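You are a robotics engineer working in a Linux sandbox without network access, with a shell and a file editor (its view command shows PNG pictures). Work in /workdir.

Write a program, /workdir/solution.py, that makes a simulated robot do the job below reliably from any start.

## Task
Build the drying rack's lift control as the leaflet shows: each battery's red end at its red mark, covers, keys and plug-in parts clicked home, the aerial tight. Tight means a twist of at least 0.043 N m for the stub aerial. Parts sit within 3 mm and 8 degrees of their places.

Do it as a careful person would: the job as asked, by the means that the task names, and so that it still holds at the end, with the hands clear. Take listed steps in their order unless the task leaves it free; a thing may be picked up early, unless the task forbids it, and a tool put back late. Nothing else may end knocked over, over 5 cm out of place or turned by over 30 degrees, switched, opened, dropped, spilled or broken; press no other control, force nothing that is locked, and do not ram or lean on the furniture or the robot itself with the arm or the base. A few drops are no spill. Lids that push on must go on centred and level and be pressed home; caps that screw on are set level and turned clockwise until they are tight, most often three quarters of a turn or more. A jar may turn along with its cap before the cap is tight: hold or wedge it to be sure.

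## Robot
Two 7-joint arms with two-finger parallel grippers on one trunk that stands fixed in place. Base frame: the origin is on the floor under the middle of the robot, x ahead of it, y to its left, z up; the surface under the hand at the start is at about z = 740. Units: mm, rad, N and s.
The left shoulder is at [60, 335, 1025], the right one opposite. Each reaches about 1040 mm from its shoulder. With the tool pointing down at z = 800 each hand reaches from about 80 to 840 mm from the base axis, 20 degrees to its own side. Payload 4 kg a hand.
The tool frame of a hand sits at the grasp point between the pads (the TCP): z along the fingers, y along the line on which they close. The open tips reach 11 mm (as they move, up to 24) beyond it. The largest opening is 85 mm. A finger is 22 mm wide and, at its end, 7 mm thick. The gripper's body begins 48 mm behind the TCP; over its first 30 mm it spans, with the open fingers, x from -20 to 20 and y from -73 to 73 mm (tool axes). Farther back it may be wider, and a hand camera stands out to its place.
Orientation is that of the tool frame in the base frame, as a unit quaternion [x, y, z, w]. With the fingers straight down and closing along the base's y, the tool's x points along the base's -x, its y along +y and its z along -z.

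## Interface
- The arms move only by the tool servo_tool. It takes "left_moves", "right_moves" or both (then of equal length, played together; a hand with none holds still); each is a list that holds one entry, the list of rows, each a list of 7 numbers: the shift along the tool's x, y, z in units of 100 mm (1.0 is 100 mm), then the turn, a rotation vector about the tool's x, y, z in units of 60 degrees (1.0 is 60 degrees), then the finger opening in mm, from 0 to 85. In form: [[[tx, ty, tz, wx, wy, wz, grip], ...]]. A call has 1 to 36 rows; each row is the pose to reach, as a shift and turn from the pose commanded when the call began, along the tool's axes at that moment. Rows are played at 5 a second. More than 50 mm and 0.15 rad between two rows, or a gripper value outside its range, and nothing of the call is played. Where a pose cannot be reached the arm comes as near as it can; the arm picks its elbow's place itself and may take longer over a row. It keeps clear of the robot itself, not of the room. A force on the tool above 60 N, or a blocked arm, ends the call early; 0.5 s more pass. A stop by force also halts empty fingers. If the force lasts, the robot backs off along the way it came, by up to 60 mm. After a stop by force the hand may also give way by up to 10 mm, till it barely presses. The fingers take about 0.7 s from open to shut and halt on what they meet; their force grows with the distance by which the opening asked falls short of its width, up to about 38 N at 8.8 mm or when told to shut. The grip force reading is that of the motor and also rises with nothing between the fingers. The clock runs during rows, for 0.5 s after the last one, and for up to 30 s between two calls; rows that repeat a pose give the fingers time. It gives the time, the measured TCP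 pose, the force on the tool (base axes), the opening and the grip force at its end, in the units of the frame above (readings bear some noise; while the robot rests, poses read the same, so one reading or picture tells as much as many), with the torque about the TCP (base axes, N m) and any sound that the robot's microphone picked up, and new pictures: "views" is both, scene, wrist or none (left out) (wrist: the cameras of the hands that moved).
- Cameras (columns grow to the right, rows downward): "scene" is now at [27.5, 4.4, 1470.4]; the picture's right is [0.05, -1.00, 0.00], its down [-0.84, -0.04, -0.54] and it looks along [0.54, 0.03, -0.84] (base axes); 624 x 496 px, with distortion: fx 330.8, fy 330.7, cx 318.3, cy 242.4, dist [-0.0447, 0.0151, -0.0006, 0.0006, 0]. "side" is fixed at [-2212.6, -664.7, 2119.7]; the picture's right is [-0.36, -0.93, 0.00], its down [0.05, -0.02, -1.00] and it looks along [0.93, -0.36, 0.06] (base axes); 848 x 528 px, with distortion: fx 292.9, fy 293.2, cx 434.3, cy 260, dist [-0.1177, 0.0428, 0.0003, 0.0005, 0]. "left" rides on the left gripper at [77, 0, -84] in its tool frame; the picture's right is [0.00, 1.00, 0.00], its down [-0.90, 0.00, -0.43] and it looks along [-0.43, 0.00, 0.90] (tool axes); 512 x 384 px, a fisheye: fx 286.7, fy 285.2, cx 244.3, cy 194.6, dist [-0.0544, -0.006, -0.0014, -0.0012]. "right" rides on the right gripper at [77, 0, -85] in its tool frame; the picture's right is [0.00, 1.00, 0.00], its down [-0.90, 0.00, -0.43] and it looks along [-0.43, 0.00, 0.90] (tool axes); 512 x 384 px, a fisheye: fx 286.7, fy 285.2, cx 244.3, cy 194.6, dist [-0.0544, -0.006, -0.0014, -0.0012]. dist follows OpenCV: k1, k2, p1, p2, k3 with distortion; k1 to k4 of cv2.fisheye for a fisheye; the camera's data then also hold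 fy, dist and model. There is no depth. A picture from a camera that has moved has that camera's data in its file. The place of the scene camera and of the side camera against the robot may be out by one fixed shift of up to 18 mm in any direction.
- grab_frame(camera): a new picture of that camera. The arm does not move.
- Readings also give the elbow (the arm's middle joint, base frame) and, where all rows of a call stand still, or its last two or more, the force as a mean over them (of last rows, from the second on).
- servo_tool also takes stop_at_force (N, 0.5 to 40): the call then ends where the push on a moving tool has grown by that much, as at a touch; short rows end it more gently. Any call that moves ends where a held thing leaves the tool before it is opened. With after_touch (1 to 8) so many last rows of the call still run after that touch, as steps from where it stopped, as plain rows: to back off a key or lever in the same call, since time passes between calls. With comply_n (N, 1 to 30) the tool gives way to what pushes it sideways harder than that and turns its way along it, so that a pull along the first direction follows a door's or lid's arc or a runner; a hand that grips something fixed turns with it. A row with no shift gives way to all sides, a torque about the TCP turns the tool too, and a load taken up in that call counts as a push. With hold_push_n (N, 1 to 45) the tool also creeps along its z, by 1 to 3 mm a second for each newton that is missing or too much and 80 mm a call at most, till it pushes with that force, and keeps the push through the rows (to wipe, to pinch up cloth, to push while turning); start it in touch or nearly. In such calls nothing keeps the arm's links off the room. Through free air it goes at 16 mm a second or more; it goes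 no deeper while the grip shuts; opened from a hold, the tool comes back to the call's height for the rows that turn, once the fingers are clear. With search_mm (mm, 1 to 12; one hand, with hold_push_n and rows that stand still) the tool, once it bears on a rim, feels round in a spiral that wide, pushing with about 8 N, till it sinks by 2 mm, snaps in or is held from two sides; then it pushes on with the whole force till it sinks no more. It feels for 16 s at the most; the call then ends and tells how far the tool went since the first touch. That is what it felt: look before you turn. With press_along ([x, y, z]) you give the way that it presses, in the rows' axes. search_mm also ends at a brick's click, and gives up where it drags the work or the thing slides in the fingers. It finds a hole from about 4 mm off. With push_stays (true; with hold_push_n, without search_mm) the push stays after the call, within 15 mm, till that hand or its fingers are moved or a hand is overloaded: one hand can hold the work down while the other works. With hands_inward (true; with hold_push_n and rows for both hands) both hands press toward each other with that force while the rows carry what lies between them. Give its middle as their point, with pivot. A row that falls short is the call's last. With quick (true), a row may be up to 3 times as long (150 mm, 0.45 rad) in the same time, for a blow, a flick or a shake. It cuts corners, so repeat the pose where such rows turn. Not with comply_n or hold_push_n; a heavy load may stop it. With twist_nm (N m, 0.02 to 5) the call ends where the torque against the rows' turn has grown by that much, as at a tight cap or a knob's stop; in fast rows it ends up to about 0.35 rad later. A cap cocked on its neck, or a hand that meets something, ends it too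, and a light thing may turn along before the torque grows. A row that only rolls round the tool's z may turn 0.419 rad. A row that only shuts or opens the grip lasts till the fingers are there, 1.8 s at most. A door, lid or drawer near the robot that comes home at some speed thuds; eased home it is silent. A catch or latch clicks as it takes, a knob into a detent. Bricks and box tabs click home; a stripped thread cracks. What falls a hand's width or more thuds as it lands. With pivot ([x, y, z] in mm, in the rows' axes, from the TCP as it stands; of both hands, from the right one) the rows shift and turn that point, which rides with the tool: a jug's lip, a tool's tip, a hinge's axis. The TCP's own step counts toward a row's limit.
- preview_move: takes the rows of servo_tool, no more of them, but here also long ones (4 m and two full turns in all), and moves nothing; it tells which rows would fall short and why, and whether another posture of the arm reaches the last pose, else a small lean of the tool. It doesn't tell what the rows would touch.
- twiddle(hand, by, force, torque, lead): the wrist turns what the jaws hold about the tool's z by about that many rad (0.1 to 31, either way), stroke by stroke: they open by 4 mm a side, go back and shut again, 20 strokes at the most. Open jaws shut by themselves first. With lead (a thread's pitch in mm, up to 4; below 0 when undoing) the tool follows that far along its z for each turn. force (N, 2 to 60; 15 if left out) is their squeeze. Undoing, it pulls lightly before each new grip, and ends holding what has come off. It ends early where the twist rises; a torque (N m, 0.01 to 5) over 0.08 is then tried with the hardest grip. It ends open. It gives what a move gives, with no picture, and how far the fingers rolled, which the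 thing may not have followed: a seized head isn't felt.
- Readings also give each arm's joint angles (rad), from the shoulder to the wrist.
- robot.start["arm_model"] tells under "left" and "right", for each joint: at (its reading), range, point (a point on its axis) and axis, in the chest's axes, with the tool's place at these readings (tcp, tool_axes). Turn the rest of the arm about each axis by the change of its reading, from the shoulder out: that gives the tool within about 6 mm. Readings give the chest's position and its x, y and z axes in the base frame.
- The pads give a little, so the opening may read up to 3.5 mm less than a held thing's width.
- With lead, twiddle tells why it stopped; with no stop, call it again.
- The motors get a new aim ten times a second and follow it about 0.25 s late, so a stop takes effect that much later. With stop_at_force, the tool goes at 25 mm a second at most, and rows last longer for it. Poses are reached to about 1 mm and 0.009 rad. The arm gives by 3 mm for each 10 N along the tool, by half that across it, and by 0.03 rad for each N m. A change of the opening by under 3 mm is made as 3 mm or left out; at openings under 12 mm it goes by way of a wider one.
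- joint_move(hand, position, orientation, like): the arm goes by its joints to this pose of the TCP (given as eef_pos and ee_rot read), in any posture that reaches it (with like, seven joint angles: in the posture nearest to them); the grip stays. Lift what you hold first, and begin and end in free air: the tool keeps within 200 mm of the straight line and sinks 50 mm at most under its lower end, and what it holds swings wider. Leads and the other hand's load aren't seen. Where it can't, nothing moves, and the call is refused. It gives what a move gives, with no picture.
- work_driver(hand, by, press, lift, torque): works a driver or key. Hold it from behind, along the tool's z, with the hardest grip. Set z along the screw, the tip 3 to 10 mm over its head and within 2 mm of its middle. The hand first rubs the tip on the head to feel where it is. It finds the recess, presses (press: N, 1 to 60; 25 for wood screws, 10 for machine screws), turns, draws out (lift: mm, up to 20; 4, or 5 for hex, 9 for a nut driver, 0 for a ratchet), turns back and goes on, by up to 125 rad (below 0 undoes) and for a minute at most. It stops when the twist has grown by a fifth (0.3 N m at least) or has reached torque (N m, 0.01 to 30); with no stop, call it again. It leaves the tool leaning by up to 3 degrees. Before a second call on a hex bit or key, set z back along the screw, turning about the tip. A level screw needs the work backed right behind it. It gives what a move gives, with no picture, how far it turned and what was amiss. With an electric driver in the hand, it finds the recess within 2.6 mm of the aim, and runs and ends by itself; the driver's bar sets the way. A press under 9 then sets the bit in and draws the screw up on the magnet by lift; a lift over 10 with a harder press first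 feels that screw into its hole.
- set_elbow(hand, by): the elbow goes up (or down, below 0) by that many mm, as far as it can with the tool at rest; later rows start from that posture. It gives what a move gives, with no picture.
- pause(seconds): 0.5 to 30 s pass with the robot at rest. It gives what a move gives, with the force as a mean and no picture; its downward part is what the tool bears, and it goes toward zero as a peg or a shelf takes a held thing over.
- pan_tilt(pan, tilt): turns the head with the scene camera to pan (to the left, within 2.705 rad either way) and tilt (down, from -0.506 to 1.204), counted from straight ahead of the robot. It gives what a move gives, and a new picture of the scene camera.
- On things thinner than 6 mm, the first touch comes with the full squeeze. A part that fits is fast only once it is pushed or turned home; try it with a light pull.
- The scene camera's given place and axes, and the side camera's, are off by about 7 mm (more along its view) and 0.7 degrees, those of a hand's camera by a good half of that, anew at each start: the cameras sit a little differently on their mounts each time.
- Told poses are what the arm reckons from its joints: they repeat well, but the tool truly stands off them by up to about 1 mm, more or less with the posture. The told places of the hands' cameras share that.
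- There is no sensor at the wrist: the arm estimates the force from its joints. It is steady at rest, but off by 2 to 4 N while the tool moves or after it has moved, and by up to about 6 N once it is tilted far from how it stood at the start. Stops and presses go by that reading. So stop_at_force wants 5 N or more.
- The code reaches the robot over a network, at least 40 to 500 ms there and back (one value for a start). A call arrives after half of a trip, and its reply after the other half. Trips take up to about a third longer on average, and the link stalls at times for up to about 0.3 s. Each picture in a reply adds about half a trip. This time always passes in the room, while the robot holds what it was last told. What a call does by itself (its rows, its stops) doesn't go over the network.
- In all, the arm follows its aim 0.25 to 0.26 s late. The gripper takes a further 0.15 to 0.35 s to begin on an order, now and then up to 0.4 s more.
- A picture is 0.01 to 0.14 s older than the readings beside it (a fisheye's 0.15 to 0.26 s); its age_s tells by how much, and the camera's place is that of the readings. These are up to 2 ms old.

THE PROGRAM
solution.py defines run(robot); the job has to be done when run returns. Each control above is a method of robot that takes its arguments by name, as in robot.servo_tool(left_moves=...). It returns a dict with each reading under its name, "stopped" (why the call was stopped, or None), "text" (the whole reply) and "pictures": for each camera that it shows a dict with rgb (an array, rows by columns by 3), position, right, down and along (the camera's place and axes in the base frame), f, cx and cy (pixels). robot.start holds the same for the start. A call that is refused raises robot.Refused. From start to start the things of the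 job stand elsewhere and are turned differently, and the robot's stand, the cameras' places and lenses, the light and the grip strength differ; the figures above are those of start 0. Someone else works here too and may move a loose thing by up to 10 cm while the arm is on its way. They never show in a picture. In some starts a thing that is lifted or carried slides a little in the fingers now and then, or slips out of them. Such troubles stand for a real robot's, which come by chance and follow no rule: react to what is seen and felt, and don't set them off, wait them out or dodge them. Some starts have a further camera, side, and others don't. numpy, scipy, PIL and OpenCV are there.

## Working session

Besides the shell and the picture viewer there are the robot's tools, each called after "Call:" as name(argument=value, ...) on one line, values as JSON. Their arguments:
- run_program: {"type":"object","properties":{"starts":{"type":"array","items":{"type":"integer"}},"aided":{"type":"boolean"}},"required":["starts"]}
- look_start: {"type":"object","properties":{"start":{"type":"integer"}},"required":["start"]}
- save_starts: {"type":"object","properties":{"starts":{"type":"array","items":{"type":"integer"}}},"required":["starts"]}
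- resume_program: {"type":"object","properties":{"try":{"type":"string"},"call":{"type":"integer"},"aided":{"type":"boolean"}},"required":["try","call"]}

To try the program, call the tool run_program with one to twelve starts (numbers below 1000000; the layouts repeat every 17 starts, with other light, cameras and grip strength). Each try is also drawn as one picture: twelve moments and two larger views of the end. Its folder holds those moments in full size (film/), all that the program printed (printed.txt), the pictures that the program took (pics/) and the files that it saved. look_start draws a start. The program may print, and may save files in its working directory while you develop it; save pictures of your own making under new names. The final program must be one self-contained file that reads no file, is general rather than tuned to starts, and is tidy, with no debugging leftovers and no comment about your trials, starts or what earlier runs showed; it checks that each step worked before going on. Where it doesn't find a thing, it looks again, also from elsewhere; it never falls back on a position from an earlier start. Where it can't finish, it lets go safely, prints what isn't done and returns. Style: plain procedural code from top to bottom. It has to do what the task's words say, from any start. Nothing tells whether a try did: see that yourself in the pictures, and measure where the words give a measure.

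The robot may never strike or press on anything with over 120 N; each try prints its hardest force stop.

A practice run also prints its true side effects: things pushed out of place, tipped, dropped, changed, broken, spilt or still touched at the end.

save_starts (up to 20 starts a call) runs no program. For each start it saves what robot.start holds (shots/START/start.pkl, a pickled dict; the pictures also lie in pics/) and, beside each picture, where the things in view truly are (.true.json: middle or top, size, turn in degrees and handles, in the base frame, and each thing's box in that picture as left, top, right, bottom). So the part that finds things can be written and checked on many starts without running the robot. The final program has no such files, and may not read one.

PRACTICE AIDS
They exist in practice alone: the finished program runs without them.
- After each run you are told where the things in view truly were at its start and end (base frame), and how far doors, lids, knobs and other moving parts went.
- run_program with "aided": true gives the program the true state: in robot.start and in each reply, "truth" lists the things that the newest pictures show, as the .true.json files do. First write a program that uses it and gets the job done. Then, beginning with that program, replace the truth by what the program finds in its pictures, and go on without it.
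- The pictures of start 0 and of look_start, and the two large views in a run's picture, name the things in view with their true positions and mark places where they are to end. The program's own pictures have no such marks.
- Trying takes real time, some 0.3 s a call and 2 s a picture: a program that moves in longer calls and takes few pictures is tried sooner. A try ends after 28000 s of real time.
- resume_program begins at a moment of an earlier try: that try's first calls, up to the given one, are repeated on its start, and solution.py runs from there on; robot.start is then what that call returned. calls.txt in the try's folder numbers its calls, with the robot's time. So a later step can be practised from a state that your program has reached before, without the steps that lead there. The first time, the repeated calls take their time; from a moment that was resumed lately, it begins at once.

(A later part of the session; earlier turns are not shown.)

```bash
cd /workdir; for s in 3 5; do grep -v grab runs/023_start$s/log.txt | sed "s/{'hand[^}]*}//; s/F \[[^]]*\] g [0-9.]*//; s/hand out of reach, approached as far as the arm can//" | cut -c1-200; done
```

```text
  #1 servo l 5  [410.0, 149.8, 999.4]  el [189, 341, 1425] q [-0.   0.3 -0.7  1.7  0.2  1.2  2.4]
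  #3 servo r 5  [409.6, -150.0, 1000.1]  el [232, -393, 1404] q [-0.3  0.5 -1.1  1.7  0.4  1.3  2.2]
[296.   0. 740.   0.   0. -90.] [-308.  692.] 328.0
  #5 set_e r   [409.9, -150.1, 999.8]  el [177, -325, 1429] q [ 0.1  0.3 -0.5  1.7  0.1  1.2  2.5] right : row 1
  #6 servo r 31  [339.6, -319.4, 870.2]  el [156, -336, 1434] q [-0.   0.2 -0.   2.3  0.   0.6 -0. ]
  #7 servo l 24  [427.8, 284.8, 911.8]  el [193, 368, 1422] q [-0.2  0.3 -0.2  2.  -0.2  0.9  1.2]
  #9 servo l 19  [483.0, 80.9, 911.1]  el [211, 172, 1384] q [ 0.8  0.5  0.3  1.6  0.1  1.  -1.2]
  #11 servo l 23  [434.0, 36.5, 911.3]  el [262, 294, 1392] q [ 0.2  0.5 -0.5  1.7  0.1  0.8  0.9]
  #13 servo l 19  [340.0, 320.5, 869.6]  el [156, 336, 1434] q [-0.   0.2 -0.   2.3  0.   0.6 -0. ]
  #14 servo r 22  [518.9, 64.8, 912.5]  el [334, -229, 1328] q [ 0.4  0.8 -0.5  1.3  0.2  1.   0.8]
  #16 servo r 19  [385.3, -12.0, 912.1]  el [163, -199, 1411] q [ 0.9  0.4  0.1  1.8  0.2  0.8 -1. ]
  #18 servo r 19  [519.5, -185.5, 911.4]  el [280, -370, 1381] q [-0.2  0.6 -0.5  1.6  0.1  0.9  1.3]
  #20 servo r 23  [397.6, -230.0, 912.1]  el [147, -278, 1433] q [ 0.6  0.2  0.2  2.1  0.2  0.7 -1.1]
  #22 servo r 15  [482.8, -419.1, 911.1]  el [192, -438, 1409] q [-0.6  0.4 -0.4  1.9 -0.   0.8  0.8]
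  #24 servo r 23  [433.7, -463.0, 911.6]  el [205, -328, 1420] q [ 0.1  0.3  0.3  2.   0.1  0.8 -1.4]
  #26 servo r 23  [482.9, -668.8, 911.4]  el [197, -561, 1349] q [-1.   0.7 -0.4  1.4  0.   1.1  1.2]
[('l', -237, 170, 268), ('l', -106, 240, 269), ('l', 21, 138, 269), ('r', -122, 223, 271), ('r', 12, 147, 270), ('r', 128, 223, 270), ('r', 255, 155, 269), ('r', 394, 239, 269), ('r', 521, 138, 270), 
  #1 servo l 6  [409.6, 150.2, 1000.1]  el [182, 332, 1427] q [ 0.   0.3 -0.6  1.7  0.2  1.2  2.5]
  #3 servo r 7  [409.5, -150.2, 1000.0]  el [253, -412, 1390] q [-0.4  0.5 -1.3  1.7  0.5  1.3  2.1]
[100. 100. 740.   0.   0. -45.] [  93.34 1204.91] 328.0975464705581
  #5 set_e r   [409.8, -150.0, 1000.1]  el [191, -346, 1424] q [-0.1  0.3 -0.7  1.7  0.2  1.2  2.4] right : row 1
  #6 servo r 32  [339.3, -320.0, 870.0]  el [156, -349, 1434] q [-0.1  0.2 -0.2  2.3  0.1  0.6 -0.1]
  #7 servo l 20  [339.1, 120.0, 912.1]  el [197, 309, 1422] q [ 0.2  0.3 -0.4  2.  -0.1  0.9  1.1]
  #9 servo l 19  [413.4, 54.1, 911.8]  el [166, 213, 1415] q [ 0.9  0.4  0.2  1.9  0.1  0.7 -0.8]
  #11 servo l 19  [490.0, -46.3, 911.2]  el [307, 233, 1352] q [ 0.4  0.7 -0.4  1.4  0.1  1.   0.8]
  #13 servo l 23  [591.8, -128.8, 911.8]  el [289, 70, 1264] q [ 0.9  1.   0.3  0.8 -0.1  1.3 -1.2]
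  #15 servo l 27  [299.3, 320.5, 870.1]  el [124, 318, 1441] q [ 0.3  0.2  0.3  2.4 -0.1  0.6  0. ]
  #16 servo r 22  [265.0, 81.8, 911.1]  el [178, -172, 1397] q [ 1.   0.5 -0.4  1.7  0.5  0.9 -1.6]
  #18 servo r 19  [461.7, 5.5, 911.9]  el [346, -326, 1334] q [ 0.   0.8 -1.   1.6  0.6  1.   0.5]
  #20 set_e r   [461.6, 5.5, 911.7]  el [277, -255, 1377] q [ 0.4  0.6 -0.4  1.6  0.1  0.9  0.9] right : row 1
  #21 servo r 23  [453.2, -63.7, 911.3]  el [185, -158, 1388] q [ 1.   0.5  0.4  1.7  0.   0.9 -1.2]
  #23 servo r 23  [638.6, -172.0, 909.9]  el [361, -339, 1319] q [-0.   0.8 -0.4  1.2  0.1  1.2  1.3]
  #25 servo r 27  [634.7, -235.2, 910.2]  el [303, -200, 1343] q [ 0.5  0.7  0.5  1.4 -0.2  1.  -1.1]
  #27 servo r 23  [783.8, -336.7, 910.2]  el [424, -381, 1229] q [-0.1  1.1 -0.2  0.6 -0.   1.4  1.1]
  #29 servo r 24  [787.1, -387.6, 895.9]  el [398, -255, 1263] q [ 0.2  1.   0.5  1.  -0.1  1.  -1. ]
  #31 servo r 16  [873.0, -476.0, 870.2]  el [401, -438, 1247] q [-0.3  1.  -0.1  1.  -0.1  0.5  0.3]
  #33 servo r 11  [900.7, -625.6, 873.2]  el [416, -516, 1150] q [-0.5  1.3 -0.2  0.4 -0.1  0.8  0.5]
[('l', 209, 147, 266), ('l', 295, 230, 270), ('l', 420, 132, 270), ('l', 516, 247, 268), ('r', 170, 145, 269), ('r', 282, 230, 270), ('r', 421, 154, 269), ('r', 532, 229, 268), ('r', 671, 121, 268), (
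```

```bash
cd /workdir; ls; ls src dev runs; wc -l src/*.py; cat build.sh; cat src/a_geom.py src/b_parts.py
```

```text
build.sh
dev
pics
runs
shots
solution.py
src
start0
dev:
cal1.py
cal2.py
cal3.py
cal4.py
cal5.py
fix0.pkl
lib0.py
m2.py
m3.py
m4.py
m_board.py
m_shell.py
m_small.py
meas.py
meas2.py
mont.py
show.py
sol.py
t1.py
t2.py
t3.py
t4.py
t5.py
t6.py
und.py
vis.py

runs:
002_start3
003_start0
004_start0
005_start0
006_start0
007_start0
008_start0
009_start0
010_start0
011_start0
012_start12
013_start0
014_start0
015_start0
016_start0
017_start0
018_start0
019_start0
020_start0
021_start0
022_start0
022_start12
022_start3
023_start3
023_start5

src:
a_geom.py
b_parts.py
c_vision.py
d_arm.py
e_plan.py
f_room.py
h_job.py
x0_common.py
x1_exp.py
x2_exp.py
x3_exp.py
x4_exp.py
z_debug.py
  155 src/a_geom.py
   83 src/b_parts.py
   99 src/c_vision.py
   95 src/d_arm.py
  222 src/e_plan.py
  110 src/f_room.py
  129 src/h_job.py
   95 src/x0_common.py
    8 src/x1_exp.py
   23 src/x2_exp.py
   13 src/x3_exp.py
    7 src/x4_exp.py
   86 src/z_debug.py
 1125 total
#!/bin/bash
# usage: build.sh file...   (concatenates src files into solution.py)
cd /workdir; cat $(for f in "$@"; do ls src/$f*.py; done) > solution.py; python3 -c "import ast;ast.parse(open('solution.py').read())"
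"""Builds the lift control of the drying rack as its leaflet shows.

Frames are 4 x 4 matrices, lengths mm, angles degrees.  Things are found with
the hand cameras and located by fitting the edges of small solid models.
"""
from functools import cache
from heapq import heappop, heappush
from itertools import product
from types import SimpleNamespace

import cv2
import numpy as np
from numpy.linalg import inv, norm
from scipy.spatial.transform import Rotation

HANDS = ("left", "right")
SIDE = {"left": 1, "right": -1}
UP = np.array([0.0, 0.0, 1.0])
DOWN = np.diag([-1.0, 1.0, -1.0])
S = SimpleNamespace()


class Trouble(Exception):
    """A step did not work."""


# ---------------------------------------------------------------- geometry

def unit(v):
    return v / np.maximum(norm(v, axis=-1, keepdims=True), 1e-9)


def wrap(angle, period=360):
    return (angle + period / 2) % period - period / 2


def turn(axis, angle):
    c, s = np.cos(np.radians(angle)), np.sin(np.radians(angle))
    return np.roll(np.array([[1, 0, 0], [0, c, -s], [0, s, c]]), "xyz".index(axis), (0, 1))


def frame(place=(0, 0, 0), axes=np.eye(3)):
    T = np.eye(4)
    T[:3, 3], T[:3, :3] = place, axes
    return T


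def flat(x, y, z, yaw=0):
    return frame((x, y, z), turn("z", yaw))


def nudge(d):
    """The frame of a shift and a rotation vector."""
    return frame(d[:3], cv2.Rodrigues(np.radians(d[3:]))[0])


def rotvec(R):
    return Rotation.from_matrix(R).as_rotvec(degrees=True)


def apply(T, points):
    return points @ T[:3, :3].T + T[:3, 3]


def raised(T, dz):
    return frame(UP * dz) @ T


def heading(v):
    return np.degrees(np.arctan2(v[1], v[0]))


def between(a, b):
    return np.degrees(np.arccos(np.clip(unit(a) @ unit(b), -1, 1)))


def swing(a, b):
    """The shortest turn that takes direction a to b, as a rotation vector."""
    return unit(np.cross(a, b)) * between(a, b)


def rect(x, y, a, b):
    return np.array([x, y]) + np.array([[-a, -b], [a, -b], [a, b], [-a, b]]) / 2


def disc(x, y, d):
    t = np.arange(20) * np.pi / 10
    return np.array([x, y]) + 0.503 * d * np.stack([np.cos(t), np.sin(t)], 1)


def solid(low, high, z0, z1, colour):
    """A convex piece between two outlines: corners, face normals and edges."""
    n = len(low)
    V = np.vstack([np.c_[low, np.full(n, z0)], np.c_[high, np.full(n, z1)]]).astype(float)
    i, j = np.arange(n), (np.arange(n) + 1) % n
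    N = np.vstack([unit(np.cross(V[j] - V[i], V[i + n] - V[i])), -UP, UP])
    lines = [line for a, b in zip(i, j)
             for line in ((a, b, a, n, False), (a + n, b + n, a, n + 1, False), (b, b + n, a, b, n > 8))]
    return SimpleNamespace(V=V, N=N, lines=lines, colour=colour, solid=True, round=n > 8,
                           middle=frame((V.min(0) + V.max(0)) / 2), halves=np.ptp(V, axis=0) / 2)


def box(x, y, a, b, z0, z1, colour=None):
    return solid(rect(x, y, a, b), rect(x, y, a, b), z0, z1, colour)


def rod(x, y, d, z0, z1, colour=None, top=None):
    return solid(disc(x, y, d), disc(x, y, top or d), z0, z1, colour)


def mark(outline, z, colour=None, facing=1):
    """A flat patch on a surface."""
    n = len(outline)
    return SimpleNamespace(V=np.c_[outline, np.full(n, z)], N=facing * UP[None], colour=colour, solid=False,
                           middle=np.eye(4), lines=[(a, (a + 1) % n, 0, 0, False) for a in range(n)])


def placed(pieces, T):
    return [SimpleNamespace(**{**vars(p), "V": apply(T, p.V), "N": p.N @ T[:3, :3].T, "middle": T @ p.middle})
            for p in pieces]


def model(pieces, step=1.5):
    """Points along the edges of the pieces, with their direction and the normals on either side."""
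    rows = []
    for p in pieces:
        for a, b, f, g, smooth in p.lines:
            d = p.V[b] - p.V[a]
            n = max(1, int(norm(d) / step + 0.137))
            t = (np.arange(n)[:, None] + 0.5) / n
            rows.append(np.c_[p.V[a] + t * d, np.tile(np.r_[unit(d), p.N[f], p.N[g], smooth], (n, 1))])
    M = np.vstack(rows)
    return SimpleNamespace(pieces=pieces, P=M[:, :3], along=M[:, 3:6], N1=M[:, 6:9], N2=M[:, 9:12],
                           smooth=M[:, 12] > 0)


def hidden(pieces, eye, points):
    """Which points lie behind one of the pieces, seen from the eye."""
    out = np.zeros(len(points), bool)
    for p in pieces:
        if p.solid:
            room = (p.N @ p.V.T).max(1) - 0.08 - p.N @ eye
            rate = (points - eye) @ p.N.T
            t = room / np.where(np.abs(rate) < 1e-9, 1e-9, rate)
            out |= np.where(rate < 0, t, 0).max(1) < np.minimum(np.where(rate >= 0, t, 1).min(1), 0.9975)
    return out


def visible(m, eye):
    """The indices of the model's edge points that the eye sees."""
    ray = unit(eye - m.P)
    a, b = (m.N1 * ray).sum(1), (m.N2 * ray).sum(1)
    i = np.flatnonzero(np.where(m.smooth, (a > 0) != (b > 0), np.maximum(a, b) > 0.02))
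    return i[~hidden(m.pieces, eye, m.P[i])]


# ---------------------------------------------------------------- the parts
# Each part's z points up as it is built in, from its lower face.  A battery's
# z runs from its middle to its red end.

BAY_X, SLOT_Y = -65.5, 12.5
KEY_X, KEY_Y = {"green": -36, "red": -12, "blue": 12, "yellow": 36}, -11.5
BOARD_X = 35.5


def shell_pieces():
    floor = box(0, 0, 200, 58, 0, 4, "grey")
    floor.lines = []
    pieces = [floor, box(-30.2, 0, 2.8, 52, 4, 10, "grey")]
    for k in (-1, 1):
        y = k * SLOT_Y
        pieces += [box(0, k * 27.5, 200, 3, 0, 10, "grey"), box(k * 98.5, 0, 3, 52, 0, 10, "grey")]
        for j in (-1, 1):
            pieces += [box(BAY_X + j * 27.1, y, 1.8, 7.7, 4, 17, "grey"),
                       box(BAY_X + j * 14.1, y, 5.7, 20, 4, 8, "grey"),
                       mark(rect(BAY_X + j * 5.05, y, 10.1, 13.1), 4.3, "red" if j == k else "white")]
            pieces += [box(BAY_X + j * 17.1, y + i * 9.1, 5.7, 2.8, 4, 15.3, "grey") for i in (-1, 1)]
    for x, y in ((-56.2, 16.6), (-56.2, -16.6), (56.2, -16.6)):
        pieces += [rod(BOARD_X + x, y, 9, 4, 10, "grey"), rod(BOARD_X + x, y, 4.1, 10, 16.1, "grey")]
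    return pieces + [rod(BOARD_X + 56.2, 16.6, 9, 4, 10, "grey"), rod(BOARD_X, 0, 9, 4, 10, "grey")]


def board_pieces():
    pieces = [box(0, 0, 122, 49, 0, 3, "board")]
    for x in KEY_X.values():
        pieces += [box(x, KEY_Y, 9.8, 9.8, 3, 7.8, "black"), box(x, KEY_Y, 4.5, 4.5, 7.8, 16.1, "white")]
    pieces += [mark(disc(x, y, 5.3), 3) for x, y in ((-56.2, 16.6), (-56.2, -16.6), (56.2, -16.6))]
    pieces += [rod(x, 12.5, 2.8, 3, 7) for x in (-17, 1, 21)]
    return pieces + [rod(-40, 12.5, 9.8, 3, 15.8, "brass"), rod(-40, 12.5, 6, 15.8, 24.5, "brass"),
                     rod(47, 12.5, 11, 3, 11), rod(47, 12.5, 5.6, 11, 24.7)]


def plate_pieces():
    pieces = [box(0, 0, 129.8, 58, 0, 17.5, "white"),
              mark(disc(-40, 12.5, 12.2), 17.5, "black"), mark(disc(47, 12.5, 8.8), 17.5, "black")]
    for colour, x in KEY_X.items():
        pieces += [mark(rect(x, KEY_Y, 18, 18), 17.5, "black"), mark(rect(x, -24.5, 15.5, 4.2), 17.5, colour)]
    return pieces


def part(pieces, seats=(), lows=(), entry=0.0, centre=None):
    """seats: its frames in the shell; lows: finger tip heights over its lower side;
    entry: the height over the seat at which it meets its pins."""
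    corners, body = np.vstack([p.V for p in pieces]), pieces[0].V
    size = np.ptp(body, axis=0)
    return SimpleNamespace(pieces=pieces, model=model(pieces, 2.5 if size.max() > 60 else 1.2), seats=seats,
                           lows=lows, entry=entry, round=len(body) > 8, size=size, body=body,
                           centre=body.mean(0) if centre is None else np.array(centre),
                           low=corners.min(0), high=corners.max(0))


def seats(x, y, z, ways):
    return [flat(x, y, z, yaw) for yaw in np.arange(ways) * 360 / ways]


PARTS = {
    "shell": part(shell_pieces()),
    "battery": part([rod(0, 0, 13.8, -24.7, 8.7, "black"), rod(0, 0, 13.8, 8.7, 24.7, "red")],
                    [flat(BAY_X, SLOT_Y * k, 15, 90 - 90 * k) @ frame(axes=turn("x", spin) @ turn("y", 90))
                     for k in (1, -1) for spin in (0, -12, 12)], (4.5,), 7, centre=(0, 0, 0)),
    "board": part(board_pieces(), seats(BOARD_X, 0, 10, 1), (0.8,), 6),
    "radio": part([box(0, 0, 29.6, 13.8, 0, 9.4, "purple"), mark(rect(0, 0, 15.9, 9.9), 9.4, "white")],
                  seats(BOARD_X - 8, 12.5, 13, 2), (2.5,), 6),
    "buzzer": part([rod(0, 0, 13.9, 0, 7.7, "black"), rod(0, 0, 13.9, 7.7, 9.9, "black", 11.6), mark(disc(0, 0, 2.4), 9.9)],
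                   seats(BOARD_X + 21, 12.5, 13, 12), (2.5,), 6),
    "cover": part([box(0, 0, 69, 58, 0, 17.5, "white")], seats(BAY_X, 0, 10, 2), (6,), 7),
    "plate": part(plate_pieces(), seats(BOARD_X - 0.2, 0, 10, 1), (6,), 10),
    "aerial": part([rod(0, 0, 18.2, 0, 16.5, "grey"), rod(0, 0, 18.2, 16.5, 22.3, "grey", 9.8),
                    rod(0, 0, 9.8, 22.3, 47.4, "grey", 8.4)], seats(BOARD_X - 40, 12.5, 28, 12), (3,), 8, centre=(0, 0, 10.5)),
    "wheel": part([rod(0, 0, 19.8, 0, 14.4, "black")], seats(BOARD_X + 47, 12.5, 28, 12), (4,), 7),
    **{colour: part([box(0, 0, 15.8, 15.8, 0, 20.8, colour), mark(rect(0, 0, 5.1, 5.1), 0, "black", -1)],
                    seats(BOARD_X + x, KEY_Y, 18, 4), (2.5, 11.5), 9) for colour, x in KEY_X.items()},
}


def thing(kind, T):
    return SimpleNamespace(kind=kind, T=T, pieces=PARTS[kind].pieces, model=PARTS[kind].model)
```

```bash
cd /workdir; cat src/c_vision.py src/d_arm.py
```

```text
# ---------------------------------------------------------------- pictures

def tip(opening):
    """How far the finger tips reach beyond the grasp point."""
    return np.sqrt(57.15 ** 2 - (opening / 2 - 5) ** 2) - 32.7


def finger_pieces(opening):
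    z = tip(opening)
    return [piece for s in (-1, 1) for piece in (box(0, s * (opening / 2 + 3.4), 23.5, 8.5, z - 40, z + 1),
                                                 box(0, s * (opening / 2 + 11), 22, 12, z - 60, z - 5))]


def make_view(hand, picture, tool, opening):
    axes = Rotation.from_matrix(np.array([picture[k] for k in ("right", "down", "along")]).T).as_matrix()
    return SimpleNamespace(hand=hand, picture=picture, told=frame(picture["position"], axes), tool=tool, opening=opening,
                           image=cv2.GaussianBlur(picture["rgb"].astype(np.float32), (0, 0), 0.6),
                           screens=placed(finger_pieces(opening), tool))


def camera(view):
    return view.told @ S.mount[view.hand]


def project(view, T, points):
    """Pixels of points that are given in the frame T."""
    c, p = apply(inv(camera(view)) @ T, points), view.picture
    r = np.hypot(c[..., 0], c[..., 1])
    angle = np.arctan2(r, c[..., 2])
    scale = angle * np.polyval([*p["dist"][::-1], 1], angle ** 2) / np.maximum(r, 1e-9)
    return np.stack([p["cx"] + p["f"] * c[..., 0] * scale, p["cy"] + p["fy"] * c[..., 1] * scale], -1)


def sample(image, uv, mode=cv2.INTER_CUBIC):
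    return cv2.remap(image, uv.astype(np.float32), None, mode, borderMode=cv2.BORDER_REPLICATE)


def in_picture(view, uv):
    h, w = view.image.shape[:2]
    centred = np.abs(uv - [w / 2, h / 2])
    return (centred[..., 0] < w / 2 - 6) & (centred[..., 1] < h / 2 - 6) & (norm(centred, axis=-1) < 270)


def outline(view, m, T):
    """The model's edge points that the view shows: their indices, pixels and normals."""
    eye = camera(view)[:3, 3]
    i = visible(m, apply(inv(T), eye))
    i = i[~hidden(view.screens, eye, apply(T, m.P[i]))]
    i = i[in_picture(view, project(view, T, m.P[i]))]
    uv = project(view, T, m.P[i])
    return i, uv, unit(project(view, T, m.P[i] + 0.2 * m.along[i]) - uv)[:, ::-1] * [1, -1]


def find_edges(view, m, T, reach):
    """For each edge point the image edge within reach pixels, with the normal and a weight."""
    i, uv, n = outline(view, m, T)
    if len(i) == 0:
        return i, uv, n, np.zeros(0)
    s = np.arange(-reach - 1, reach + 1.01, 0.5)
    line = uv[:, None] + s[:, None] * n[:, None]
    profile = sum(sample(view.image, line + k * (n[:, None, ::-1] * [1, -1])) for k in (-1.2, 0, 1.2)) / 3
    slope = norm(profile[:, 2:] - profile[:, :-2], axis=2)
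    before, at, after, s = slope[:, :-2], slope[:, 1:-1], slope[:, 2:], s[2:-2]
    peak = (at >= after) & (at > before)
    k = np.arange(len(i)), np.argmax(peak * np.sqrt(at) * np.exp(-(s / reach) ** 2), 1)
    a, b, c = before[k], at[k], after[k]
    offset = s[k[1]] + 0.25 * np.clip((a - c) / np.minimum(a - 2 * b + c, -1e-6), -2, 2)
    return i, uv + offset[:, None] * n, n, peak[k] * b ** 2 / (b ** 2 + 100)


def adjust(scene, spread, reaches):
    """Fits unknowns x, known to about their spread; scene(x) lists (view, model, frame).

    Returns x and the share of edge points that found their edge.
    """
    x, prior = np.zeros(len(spread)), np.diag(1 / np.array(spread, float) ** 2)
    for reach in reaches:
        found = [find_edges(view, m, T, reach) for view, m, T in scene(x)]
        weight = np.concatenate([f[3] for f in found])
        misses = [np.concatenate([((project(view, T, m.P[i]) - uv) * n).sum(1)
                                  for (view, m, T), (i, uv, n, _) in zip(scene(x + dx), found)])
                  for dx in np.vstack([0 * x, 1e-3 * np.eye(len(x))])]
        J, step = (np.array(misses[1:]) - misses[0]).T / 1e-3, 0 * x
        for _ in range(8):
            miss = misses[0] + J @ step
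            JW = J.T * weight / (1 + (miss / max(0.6, reach / 5)) ** 2)
            step = -np.linalg.solve(JW @ J + prior, JW @ misses[0] + prior @ x)
        x = x + step
    return x, (weight * (np.abs(miss) < 1)).sum() / max(len(miss), 1)


def fit(views, m, T, spread, reaches=(8, 6, 4, 3, 2), axes=np.eye(3)):
    """The frame near T at which the model matches; spread is for shifts and turns along the axes."""
    centre = frame(apply(T, m.P.mean(0)), axes)
    local = inv(centre) @ T
    x, share = adjust(lambda x: [(view, m, centre @ nudge(x) @ local) for view in views], spread, reaches)
    return centre @ nudge(x) @ local, share


# ---------------------------------------------------------------- the arms

UPPER_ARM, FOREARM, WRIST = 421.0, 314.0, 309.5
EYE = np.array([77.0, 0.0, -84.0])
HOVER = 45.0


def take(reply):
    """Keeps the readings of a reply."""
    S.reply = reply
    S.tool = {h: frame(reply[h + "_eef_pos"], Rotation.from_quat(reply[h + "_ee_rot"]).as_matrix()) for h in HANDS}
    return reply


def opening(hand):
    return S.reply[hand + "_grip_width"]


def posture(hand, T):
    """The arm at a tool pose with its elbow up: its spare reach, its wrist's bend and roll."""
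    shoulder = np.array(S.reply["chest position"]) + np.array([60, 335 * SIDE[hand], 0]) @ S.reply["chest axes"]
    wrist = T[:3, 3] - WRIST * T[:3, 2]
    span, line = norm(wrist - shoulder), unit(wrist - shoulder)
    along = min((UPPER_ARM ** 2 - FOREARM ** 2 + span ** 2) / (2 * span), UPPER_ARM)
    elbow = shoulder + along * line + np.sqrt(UPPER_ARM ** 2 - along ** 2) * unit(UP - line * line[2])
    back = (elbow - wrist) @ T[:3, :3]
    return SimpleNamespace(elbow=elbow, wrist=wrist, spare=UPPER_ARM + FOREARM - span, span=span,
                           ahead=(elbow - shoulder)[:2] @ unit(line[:2]), bend=between(back, -UP), roll=heading(back) % 360)


def tool_axes(yaw, lean=(0, 0, 0)):
    return cv2.Rodrigues(np.radians(lean, dtype=float))[0] @ turn("z", yaw) @ DOWN


def yaw_and_lean(T):
    lean = swing(-UP, T[:3, 2])
    return heading(-(cv2.Rodrigues(np.radians(-lean))[0] @ T[:3, 0])), lean


def glide(start, end, step=40.0, roll=0.0):
    """Poses from start to end; of the two ways to turn, the one nearer to roll is taken."""
    (yaw0, lean0), (yaw1, lean1) = yaw_and_lean(start), yaw_and_lean(end)
    change, shift = roll + wrap(yaw1 - yaw0 - roll), end[:3, 3] - start[:3, 3]
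    n = int(max(norm(shift) / step, (abs(change) + norm(lean1 - lean0)) / 7.5)) + 1
    return [frame(start[:3, 3] + t * shift, tool_axes(yaw0 + t * change, lean0 + t * (lean1 - lean0)))
            for t in np.arange(1, n + 1) / n]


def roll_now(hand):
    return 180 - SIDE[hand] * np.degrees(S.reply[hand + "_joint angles"][6])


def play(hand, poses, grip=None, **options):
    """Moves the tool through the poses.  Returns the last reply."""
    S.grip[hand] = S.grip[hand] if grip is None else float(np.clip(grip, 0, 85))
    for k in range(0, len(poses), 36):
        steps = [inv(S.aim[hand]) @ T for T in poses[k:k + 36]]
        rows = [[*map(float, np.r_[T[:3, 3] / 100, rotvec(T[:3, :3]) / 60]), S.grip[hand]] for T in steps]
        reply = take(S.robot.servo_tool(**{hand + "_moves": [rows]}, views="none", **options))
        aim = S.aim[hand] @ steps[-1]
        off = inv(aim) @ S.tool[hand]
        lost = reply["stopped"] or (not options and (norm(off[:3, 3]) > 2.5 or norm(rotvec(off[:3, :3])) > 1.5))
        S.aim[hand] = S.tool[hand] if lost else aim
        if lost:
            break
    return reply


def move(hand, *poses, grip=None, step=40.0, rest=0, **options):
    """Moves straight from pose to pose, then rests for so many rows."""
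    rows = [S.aim[hand]]
    for T in poses:
        rows += glide(rows[-1], T, step)
    return play(hand, rows[1:] + rows[-1:] * rest, grip, **options)


def raise_elbow(hand):
    if norm(posture(hand, S.tool[hand]).elbow - S.reply[hand + "_elbow"]) > 80:
        take(S.robot.set_elbow(hand=hand, by=100))
        S.aim[hand] = S.tool[hand]


def snap(hand):
    picture = S.robot.grab_frame(camera=hand)["pictures"][hand]
    return make_view(hand, picture, S.tool[hand], opening(hand))


def begin(robot):
    S.robot = robot
    take(robot.start)
    S.aim = dict(S.tool)
    S.grip = {h: 85.0 for h in HANDS}
    S.mount = {h: np.eye(4) for h in HANDS}
```

```bash
cd /workdir; cat src/e_plan.py src/f_room.py
```

```text
# ---------------------------------------------------------------- room for the hand

@cache
def hand_balls(width):
    """Balls (x, y, z, radius) that fill the hand; those of its body carry a margin."""
    h, z = width / 2, tip(width)
    rods = [((0, 0, -92), (0, 0, -WRIST), 50), ((80, 0, -98), (40, 0, -115), 25), ((-42, -8, -100), (-42, 8, -100), 27)]
    for s in (-1, 1):
        rods += [((x, s * (h + 3.4), z - 3.4), (x, s * (h + 3.4), z - 22), 3.4) for x in (-7.6, -2.5, 2.5, 7.6)]
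        rods += [((x, s * (h + 9.5), z - 10), (x, s * (h + 9.5), z - 34), 4) for x in (-5, 0, 5)]
        rods += [((x, s * (h + 15), z - 48), (x, s * 56, -78), 15) for x in (-7, 7)]
        rods += [((50, s * 26, -156), (20, s * 26, -156), 30)]
    return np.array([[*p, r] for a, b, r in rods for p in np.linspace(a, b, int(norm(np.subtract(a, b)) / (1.2 * r)) + 2)])


@cache
def part_balls(kind):
    p = PARTS[kind]
    spans = [np.linspace(a + 3, b - 3, int((b - a) / 11) + 2) for a, b in zip(p.low, p.high)]
    return np.array([[*point, 3] for point in product(*spans)])


def obstacles(but=None):
    """All that stands about, as boxes and cylinders: their inverse frames, half sizes and roundness."""
    pieces = S.fixtures + [p for t in S.things if t is not but for p in placed(t.pieces, t.T) if p.solid]
    return inv([p.middle for p in pieces]), np.array([p.halves for p in pieces]), np.array([p.round for p in pieces])


def gap(balls, T, blocks):
    """The least distance between the blocks and balls that are given in the frame T."""
    local = blocks[0] @ T
    away = norm(np.maximum(np.abs(local[:, :3, 3]) - blocks[1], 0), axis=1)
    local, halves, rounds = (column[away < max(away.min() + 1, 200)] for column in (local, *blocks[1:]))
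    q = np.abs(local[:, :3, :3] @ balls[:, :3].T + local[:, :3, 3:])
    q[rounds, 0], q[rounds, 1] = np.hypot(q[rounds, 0], q[rounds, 1]), 0
    q -= halves[:, :, None]
    return (np.sqrt((np.maximum(q, 0) ** 2).sum(1)) + np.minimum(q.max(1), 0) - balls[:, 3]).min()


def height(balls, T):
    return (apply(T, balls[:, :3])[:, 2] - balls[:, 3]).min() - S.table


def ease(hand, T):
    """How far the arm stays within its limits and off the wall; 6 is comfortable, below 0 won't do."""
    arm = posture(hand, T)
    wall = S.wall - apply(inv(S.desk), np.array([arm.elbow, arm.wrist]))[:, 1].max()
    return min((arm.spare - 6) / 3, (arm.span - 270) / 8, (arm.ahead - 60) / 8, (110 - arm.bend) / 2, (155 - abs(arm.roll - 180)) / 4,
               (wall - 130) / 8)


def worry(room):
    return np.inf if room < -0.5 else max(6 - room, 0) ** 2 / 3


# ---------------------------------------------------------------- planning

def upright(item):
    return abs(item.T[2, 2]) < 0.5 if item.kind == "battery" else item.T[2, 2] > 0.9


def grasps(item, leans):
    """Ways to take the thing: tool frame, width and cost."""
    p, axes = PARTS[item.kind], item.T[:3, :3]
    k = np.argmax(np.abs(axes[2]))
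    up = axes[:, k] * np.sign(axes[2, k])
    if not p.round:
        sides = [(s * axes[:, j], p.size[j]) for j in range(3) for s in (-1, 1) if j != k and p.size[j] < 72]
    elif k == 2:
        sides = [(axes @ turn("z", a)[:, 0], p.size[0]) for a in range(0, 360, 30)]
    else:
        up = unit(UP - axes[:, 2] * axes[2, 2])
        sides = [(s * np.cross(up, axes[:, 2]), p.size[0]) for s in (-1, 1)]
    centre = apply(item.T, p.centre)
    under = centre + up * ((apply(item.T, p.body) - centre) @ up).min()
    shifts = (0, -15, 15) if p.size.max() > 60 else (0,)
    for (y, width), lean, low, shift in product(sides, leans, p.lows, shifts):
        z = -nudge(np.r_[0, 0, 0, y * lean])[:3, :3] @ up
        across = z - up * (z @ up)
        knuckle = under + up * (low + 3.4 + 7.6 * norm(across)) - 3.4 * across + shift * np.cross(y, up)
        G = frame(knuckle - z * (tip(width) - 3.4), np.c_[np.cross(y, z), y, z])
        yield G, width, abs(lean) / 6 + abs(shift) / 4 + low / 8 + width / 10


def strain(hand, T):
    crossing = max(-SIDE[hand] * T[1, 3], 0)
    return worry(min(ease(hand, T), ease(hand, raised(T, HOVER)))) + crossing / 60


def plans(item, targets, leans):
    """Yields ways to bring the thing to one of the targets (frame, cost), best first."""
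    blocks, queue = obstacles(item), []
    for G, width, cost in grasps(item, leans):
        picks = [(hand, strain(hand, G) + (hand != S.hand)) for hand in HANDS]
        if height(hand_balls(width), G) < 0.3 or min(c for _, c in picks) == np.inf:
            continue
        tight, spare = min((worry(gap(hand_balls(width + s), G, blocks) + 1) + (12 - s) / 2, s) for s in (6, 12))
        for (hand, effort), (T, extra) in product(picks, targets):
            P = T @ inv(item.T) @ G
            if P[2, 2] < -0.5 and tight + effort < np.inf and height(hand_balls(width), P) > 0.3:
                way = SimpleNamespace(hand=hand, grasp=G, release=P, target=T, width=width, wide=width + spare, leans=leans)
                heappush(queue, (cost + tight + effort + extra, id(way), 0, way))
    while queue:
        cost, key, stage, way = heappop(queue)
        if stage == 2:
            way.cost = cost
            yield way
            continue
        cost += worry(gap(hand_balls(way.width + 4), way.release, blocks) + 2) if stage else strain(way.hand, way.release)
        if cost < np.inf:
            heappush(queue, (cost, key, stage + 1, way))


def rests(item, axes):
    """Free places on the table, with the thing's axes as given but for a turn about the vertical."""
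    balls, blocks, p = part_balls(item.kind), obstacles(item), PARTS[item.kind]
    z = S.table - min((piece.V @ axes[2]).min() for piece in p.pieces)
    spots = [apply(S.desk, np.array([x, y, 0])) for x in range(-400, 401, 20) for y in range(40, 260, 20)]
    spots = [s for s in spots if on_table(s, 30 + p.size.max() / 2)]
    shell = S.shell.T[:3, 3]
    cost = [norm(s - shell) / 150 + norm(s - item.T[:3, 3]) / 300 + max(norm(s[:2]) - 520, 0) / 30
            + worry(gap(np.array([[0, 0, 0, p.size.min() / 2]]), frame(s + UP * 8), blocks) / 7 - 1.5) for s in spots]
    chosen = []
    for k in np.argsort(cost):
        if len(chosen) < 5 and cost[k] < np.inf and all(norm(spots[k] - spots[j]) > 50 for j in chosen):
            chosen.append(k)
    frames = [(frame((*spots[k][:2], z), turn("z", yaw) @ axes), cost[k]) for k in chosen for yaw in range(0, 360, 30)]
    return [(T, c) for T, c in frames if gap(balls, T, blocks) > 8]


def next_move(item, depth=2):
    """The next transfer on the thing's way to its seat: straight there, or to a rest on the table."""
    if upright(item):
        targets = [(S.shell.T @ seat, between(seat[:3, 0], -UP) / 4 if item.kind == "battery" else 0)
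                   for seat in free_seats(item.kind)]
        for way in plans(item, targets, (0, -10, 10, -20, 20)):
            return SimpleNamespace(**vars(way), final=True)
    if not depth:
        return None
    level = levelled(item)
    lies = [level] if depth > 1 or upright(item) else []
    if not upright(item):
        lies.insert(0, np.eye(3) if level[2, 2] > -0.5 else turn("x", 90))
    for axes in lies:
        leans = (0, -18, 18, -35, 35, -48, 48) if axes is level else (-35, 35, -45, 45)
        tried = []
        for way in plans(item, rests(item, axes), leans):
            if len(tried) == 10:
                break
            if not any(T is way.target for T in tried):
                tried.append(way.target)
                then, item.T = item.T, way.target
                onward = next_move(item, depth - 1)
                item.T = then
                if onward:
                    return SimpleNamespace(**vars(way), final=False)
    return None


def levelled(item):
    """The thing's axes as it would lie on a bare table."""
    axes = item.T[:3, :3]
    if PARTS[item.kind].round and abs(axes[2, 2]) < 0.7:
        return turn("z", heading(axes[:, 2])) @ turn("y", 99 if item.kind == "aerial" else 90)
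    k = np.argmax(np.abs(axes[2]))
    return nudge(np.r_[0, 0, 0, swing(axes[:, k] * np.sign(axes[2, k]), UP)])[:3, :3] @ axes


def free_seats(kind):
    return [seat for seat in PARTS[kind].seats if (kind, seat[1, 3]) not in S.taken]


def on_table(point, margin):
    x, y, _ = apply(inv(S.desk), point)
    return y > margin and S.ends[0] + margin < x < S.ends[1] - margin


def travel(hand, goal, grip=None, load=None):
    """Takes the hand, and its load, over everything to the goal and lets it settle."""
    raise_elbow(hand)
    start, blocks = S.aim[hand], obstacles(load)
    balls = hand_balls(max(opening(hand), grip or 0))
    if load:
        cargo = part_balls(load.kind)
        balls = np.vstack([balls, np.c_[apply(S.held, cargo[:, :3]), cargo[:, 3]]])
    best = None
    for out, lift in product((0, 60, 140), (0, 25, 55, 100)):
        z = max(start[2, 3], goal[2, 3]) + lift
        ends = [raised(T, z - T[2, 3]) for T in (start, goal)]
        path = glide(*ends, 25, posture(hand, goal).roll - roll_now(hand))
        path = [frame(-S.desk[:3, 1] * out * np.sin(np.pi * (k + 1) / len(path))) @ T for k, T in enumerate(path)]
        room = min(min(gap(balls, T, blocks) - 4, height(balls, T) - 4, ease(hand, T) + 4) for T in ends[:1] + path)
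        if best is None or room > best[0] + 1:
            best = room, glide(start, ends[0]) + path + glide(ends[1], goal)
        if room > 4:
            break
    if best[0] < -4:
        raise Trouble("no free way for the %s hand" % hand)
    play(hand, best[1] + [goal] * 2, grip)
    if norm(S.tool[hand][:3, 3] - goal[:3, 3]) > 3:
        move(hand, goal, rest=2)
    if norm(S.tool[hand][:3, 3] - goal[:3, 3]) > 6:
        raise Trouble("the %s hand did not get there" % hand)


def park(hand):
    """Takes the hand to its own side, as far from the work as there is room."""
    homes = [frame((x, y * SIDE[hand], S.table + z), tool_axes(yaw))
             for x, y, z, yaw in product((300, 340, 380, 420), (200, 260, 320), (130, 180, 230), range(0, 360, 45))]
    homes.sort(key=lambda T: worry(ease(hand, T)) + (T[0, 3] - SIDE[hand] * T[1, 3]) / 12 - T[2, 3] / 40
               + abs(posture(hand, T).roll - 180) / 40)
    blocks = obstacles()
    travel(hand, next((T for T in homes if gap(hand_balls(opening(hand)), T, blocks) > 30), homes[0]))


def use(hand):
    """Makes this the working hand; the other one gets out of the way."""
    if S.hand != hand:
        park("left" if hand == "right" else "right")
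    S.hand = hand


# ---------------------------------------------------------------- the table

def logs(view):
    """Per pixel, as logarithms: red over green, blue over green, and brightness."""
    r, g, b = np.log(view.image + 4).transpose(2, 0, 1)
    return np.dstack([r - g, b - g, (r + g + b) / 3])


def spread_out(view, image, points):
    """The image's values at a grid of points, and where the view shows them."""
    uv, eye = project(view, np.eye(4), points), camera(view)[:3, 3]
    seen = in_picture(view, uv)
    seen[seen] = ~hidden(view.screens, eye, points[seen])
    return sample(image, uv, cv2.INTER_LINEAR), seen


def largest(mask):
    n, labels, stats, _ = cv2.connectedComponentsWithStats(mask.astype(np.uint8), connectivity=4)
    return labels == 1 + np.argmax(stats[1:, cv2.CC_STAT_AREA]) if n > 1 else mask


def table_tint(view):
    """The two colour ratios of the light green top in this view."""
    tints = cv2.blur(logs(view), (5, 5))[::2, ::2].reshape(-1, 3)
    tints = tints[tints[:, 2] > 4, :2]
    green = -tints.mean(1)
    level = 0.1
    for _ in range(8):
        level = (np.percentile(green, 10) + np.median(green[green >= min(level, green.max())])) / 2
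    return np.median(tints[green > level], 0), level


def lattice(T, xs, ys, z=0.0):
    return apply(T, np.stack([*np.meshgrid(xs, ys), np.full((len(ys), len(xs)), z)], -1))


def bare_top(views, points):
    """Where any of the views shows the bare table, and where any shows anything."""
    top, known = np.zeros((2, *points.shape[:2]), bool)
    for view in views:
        values, seen = spread_out(view, cv2.blur(logs(view), (3, 3)), points)
        top |= seen & (-values[..., :2].mean(2) > table_tint(view)[1]) & (values[..., 2] > 3.5)
        known |= seen
    return largest(cv2.morphologyEx(top.astype(np.uint8), cv2.MORPH_OPEN, np.ones((3, 3)))), known


def find_desk(views):
    """Finds the table's front edge and ends, and how deep it is up to the leaflets."""
    points = lattice(frame(UP * S.table), np.arange(0, 1100, 4), np.arange(-800, 800, 4))
    top, known = bare_top(views, points)
    rim = points[top & (cv2.dilate((known & ~top).astype(np.uint8), np.ones((3, 3))) > 0)]
    best = (0, 0, 0)
    for yaw in range(-180, 1):
        front = np.percentile(points[top] @ turn("z", yaw)[:, 1], 0.3)
        best = max(best, ((np.abs(rim @ turn("z", yaw)[:, 1] - front) < 10).sum(), yaw, front))
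    S.desk = flat(0, 0, S.table, best[1]) @ frame((0, best[2], 0))
    x, y, _ = apply(inv(S.desk), points[top]).T
    S.ends = np.percentile(x, [0.3, 99.7])
    S.foot = np.percentile([y[np.abs(x - at) < 6].max(initial=0) for at in np.arange(*S.ends, 10)], 40)
    S.wall = S.foot + 120
    S.fixtures = backdrop([(-1500, 1500)])


def backdrop(spans):
    """The wall, and the leaflets that lean on it over these spans of the table."""
    leaning = S.desk @ frame((0, S.foot - 4, 0), turn("x", -22))
    return (placed([box(0, S.wall + 140, 4000, 300, -500, 1500)], S.desk)
            + placed([box((a + b) / 2, 75, b - a, 150, 0, 330) for a, b in spans], leaning))


def vantage(point, distance, dislike, hands=HANDS, load=None):
    """The hand and the pose from which to look at the point; dislike(ray, roll) rates each way."""
    sight, found = turn("y", -14)[:, 2], []
    leans = [(0, 0, 0)] + [turn("z", a)[:, 0] * b for a in range(0, 360, 45) for b in (12, 24, 38)]
    for yaw, lean in product(range(0, 360, 30), leans):
        axes = tool_axes(yaw, lean)
        T = frame(point - axes @ (EYE + sight * distance), axes)
        found += [(worry(ease(hand, T)) + dislike(axes @ sight, posture(hand, T).roll) + 2 * (hand != S.hand), hand, T)
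                  for hand in hands]
    blocks = obstacles(load)
    for cost, hand, T in sorted(found, key=lambda way: way[0]):
        balls = hand_balls(85 if load is None else opening(hand))
        if cost < 40 and min(gap(balls, T, blocks), height(balls, T)) > 15:
            return hand, T
    return None, None


def tour(hands=HANDS, load=None):
    """Pictures from above, all along the table; the wrist's roll changes from one to the next."""
    views = []
    for hand in sorted(hands, key=lambda hand: hand != S.hand):
        for k, x in enumerate(np.arange(S.ends[0] + 70, S.ends[1], 125)):
            point = apply(S.desk, np.array([x, S.foot * (0.42, 0.68)[k % 2], 0]))
            _, T = vantage(point, 270, lambda ray, roll: between(ray, -UP) ** 2 / 25 + abs(roll - (110, 250)[k % 2]) / 8, [hand], load)
            if T is not None and SIDE[hand] * T[1, 3] > -130:
                use(hand)
                travel(hand, T, grip=None if load else 85, load=load)
                views.append(snap(hand))
    return views


def draw_back():
    """Draws both hands toward the chest.  Returns pictures from before and after."""
    views = [make_view(hand, S.reply["pictures"][hand], S.tool[hand], opening(hand)) for hand in HANDS]
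    for hand in HANDS:
        start = S.aim[hand]
        move(hand, frame((410, SIDE[hand] * 150, S.table + 260), start[:3, :3]), grip=85, rest=2)
        views.append(snap(hand))
    return views
```

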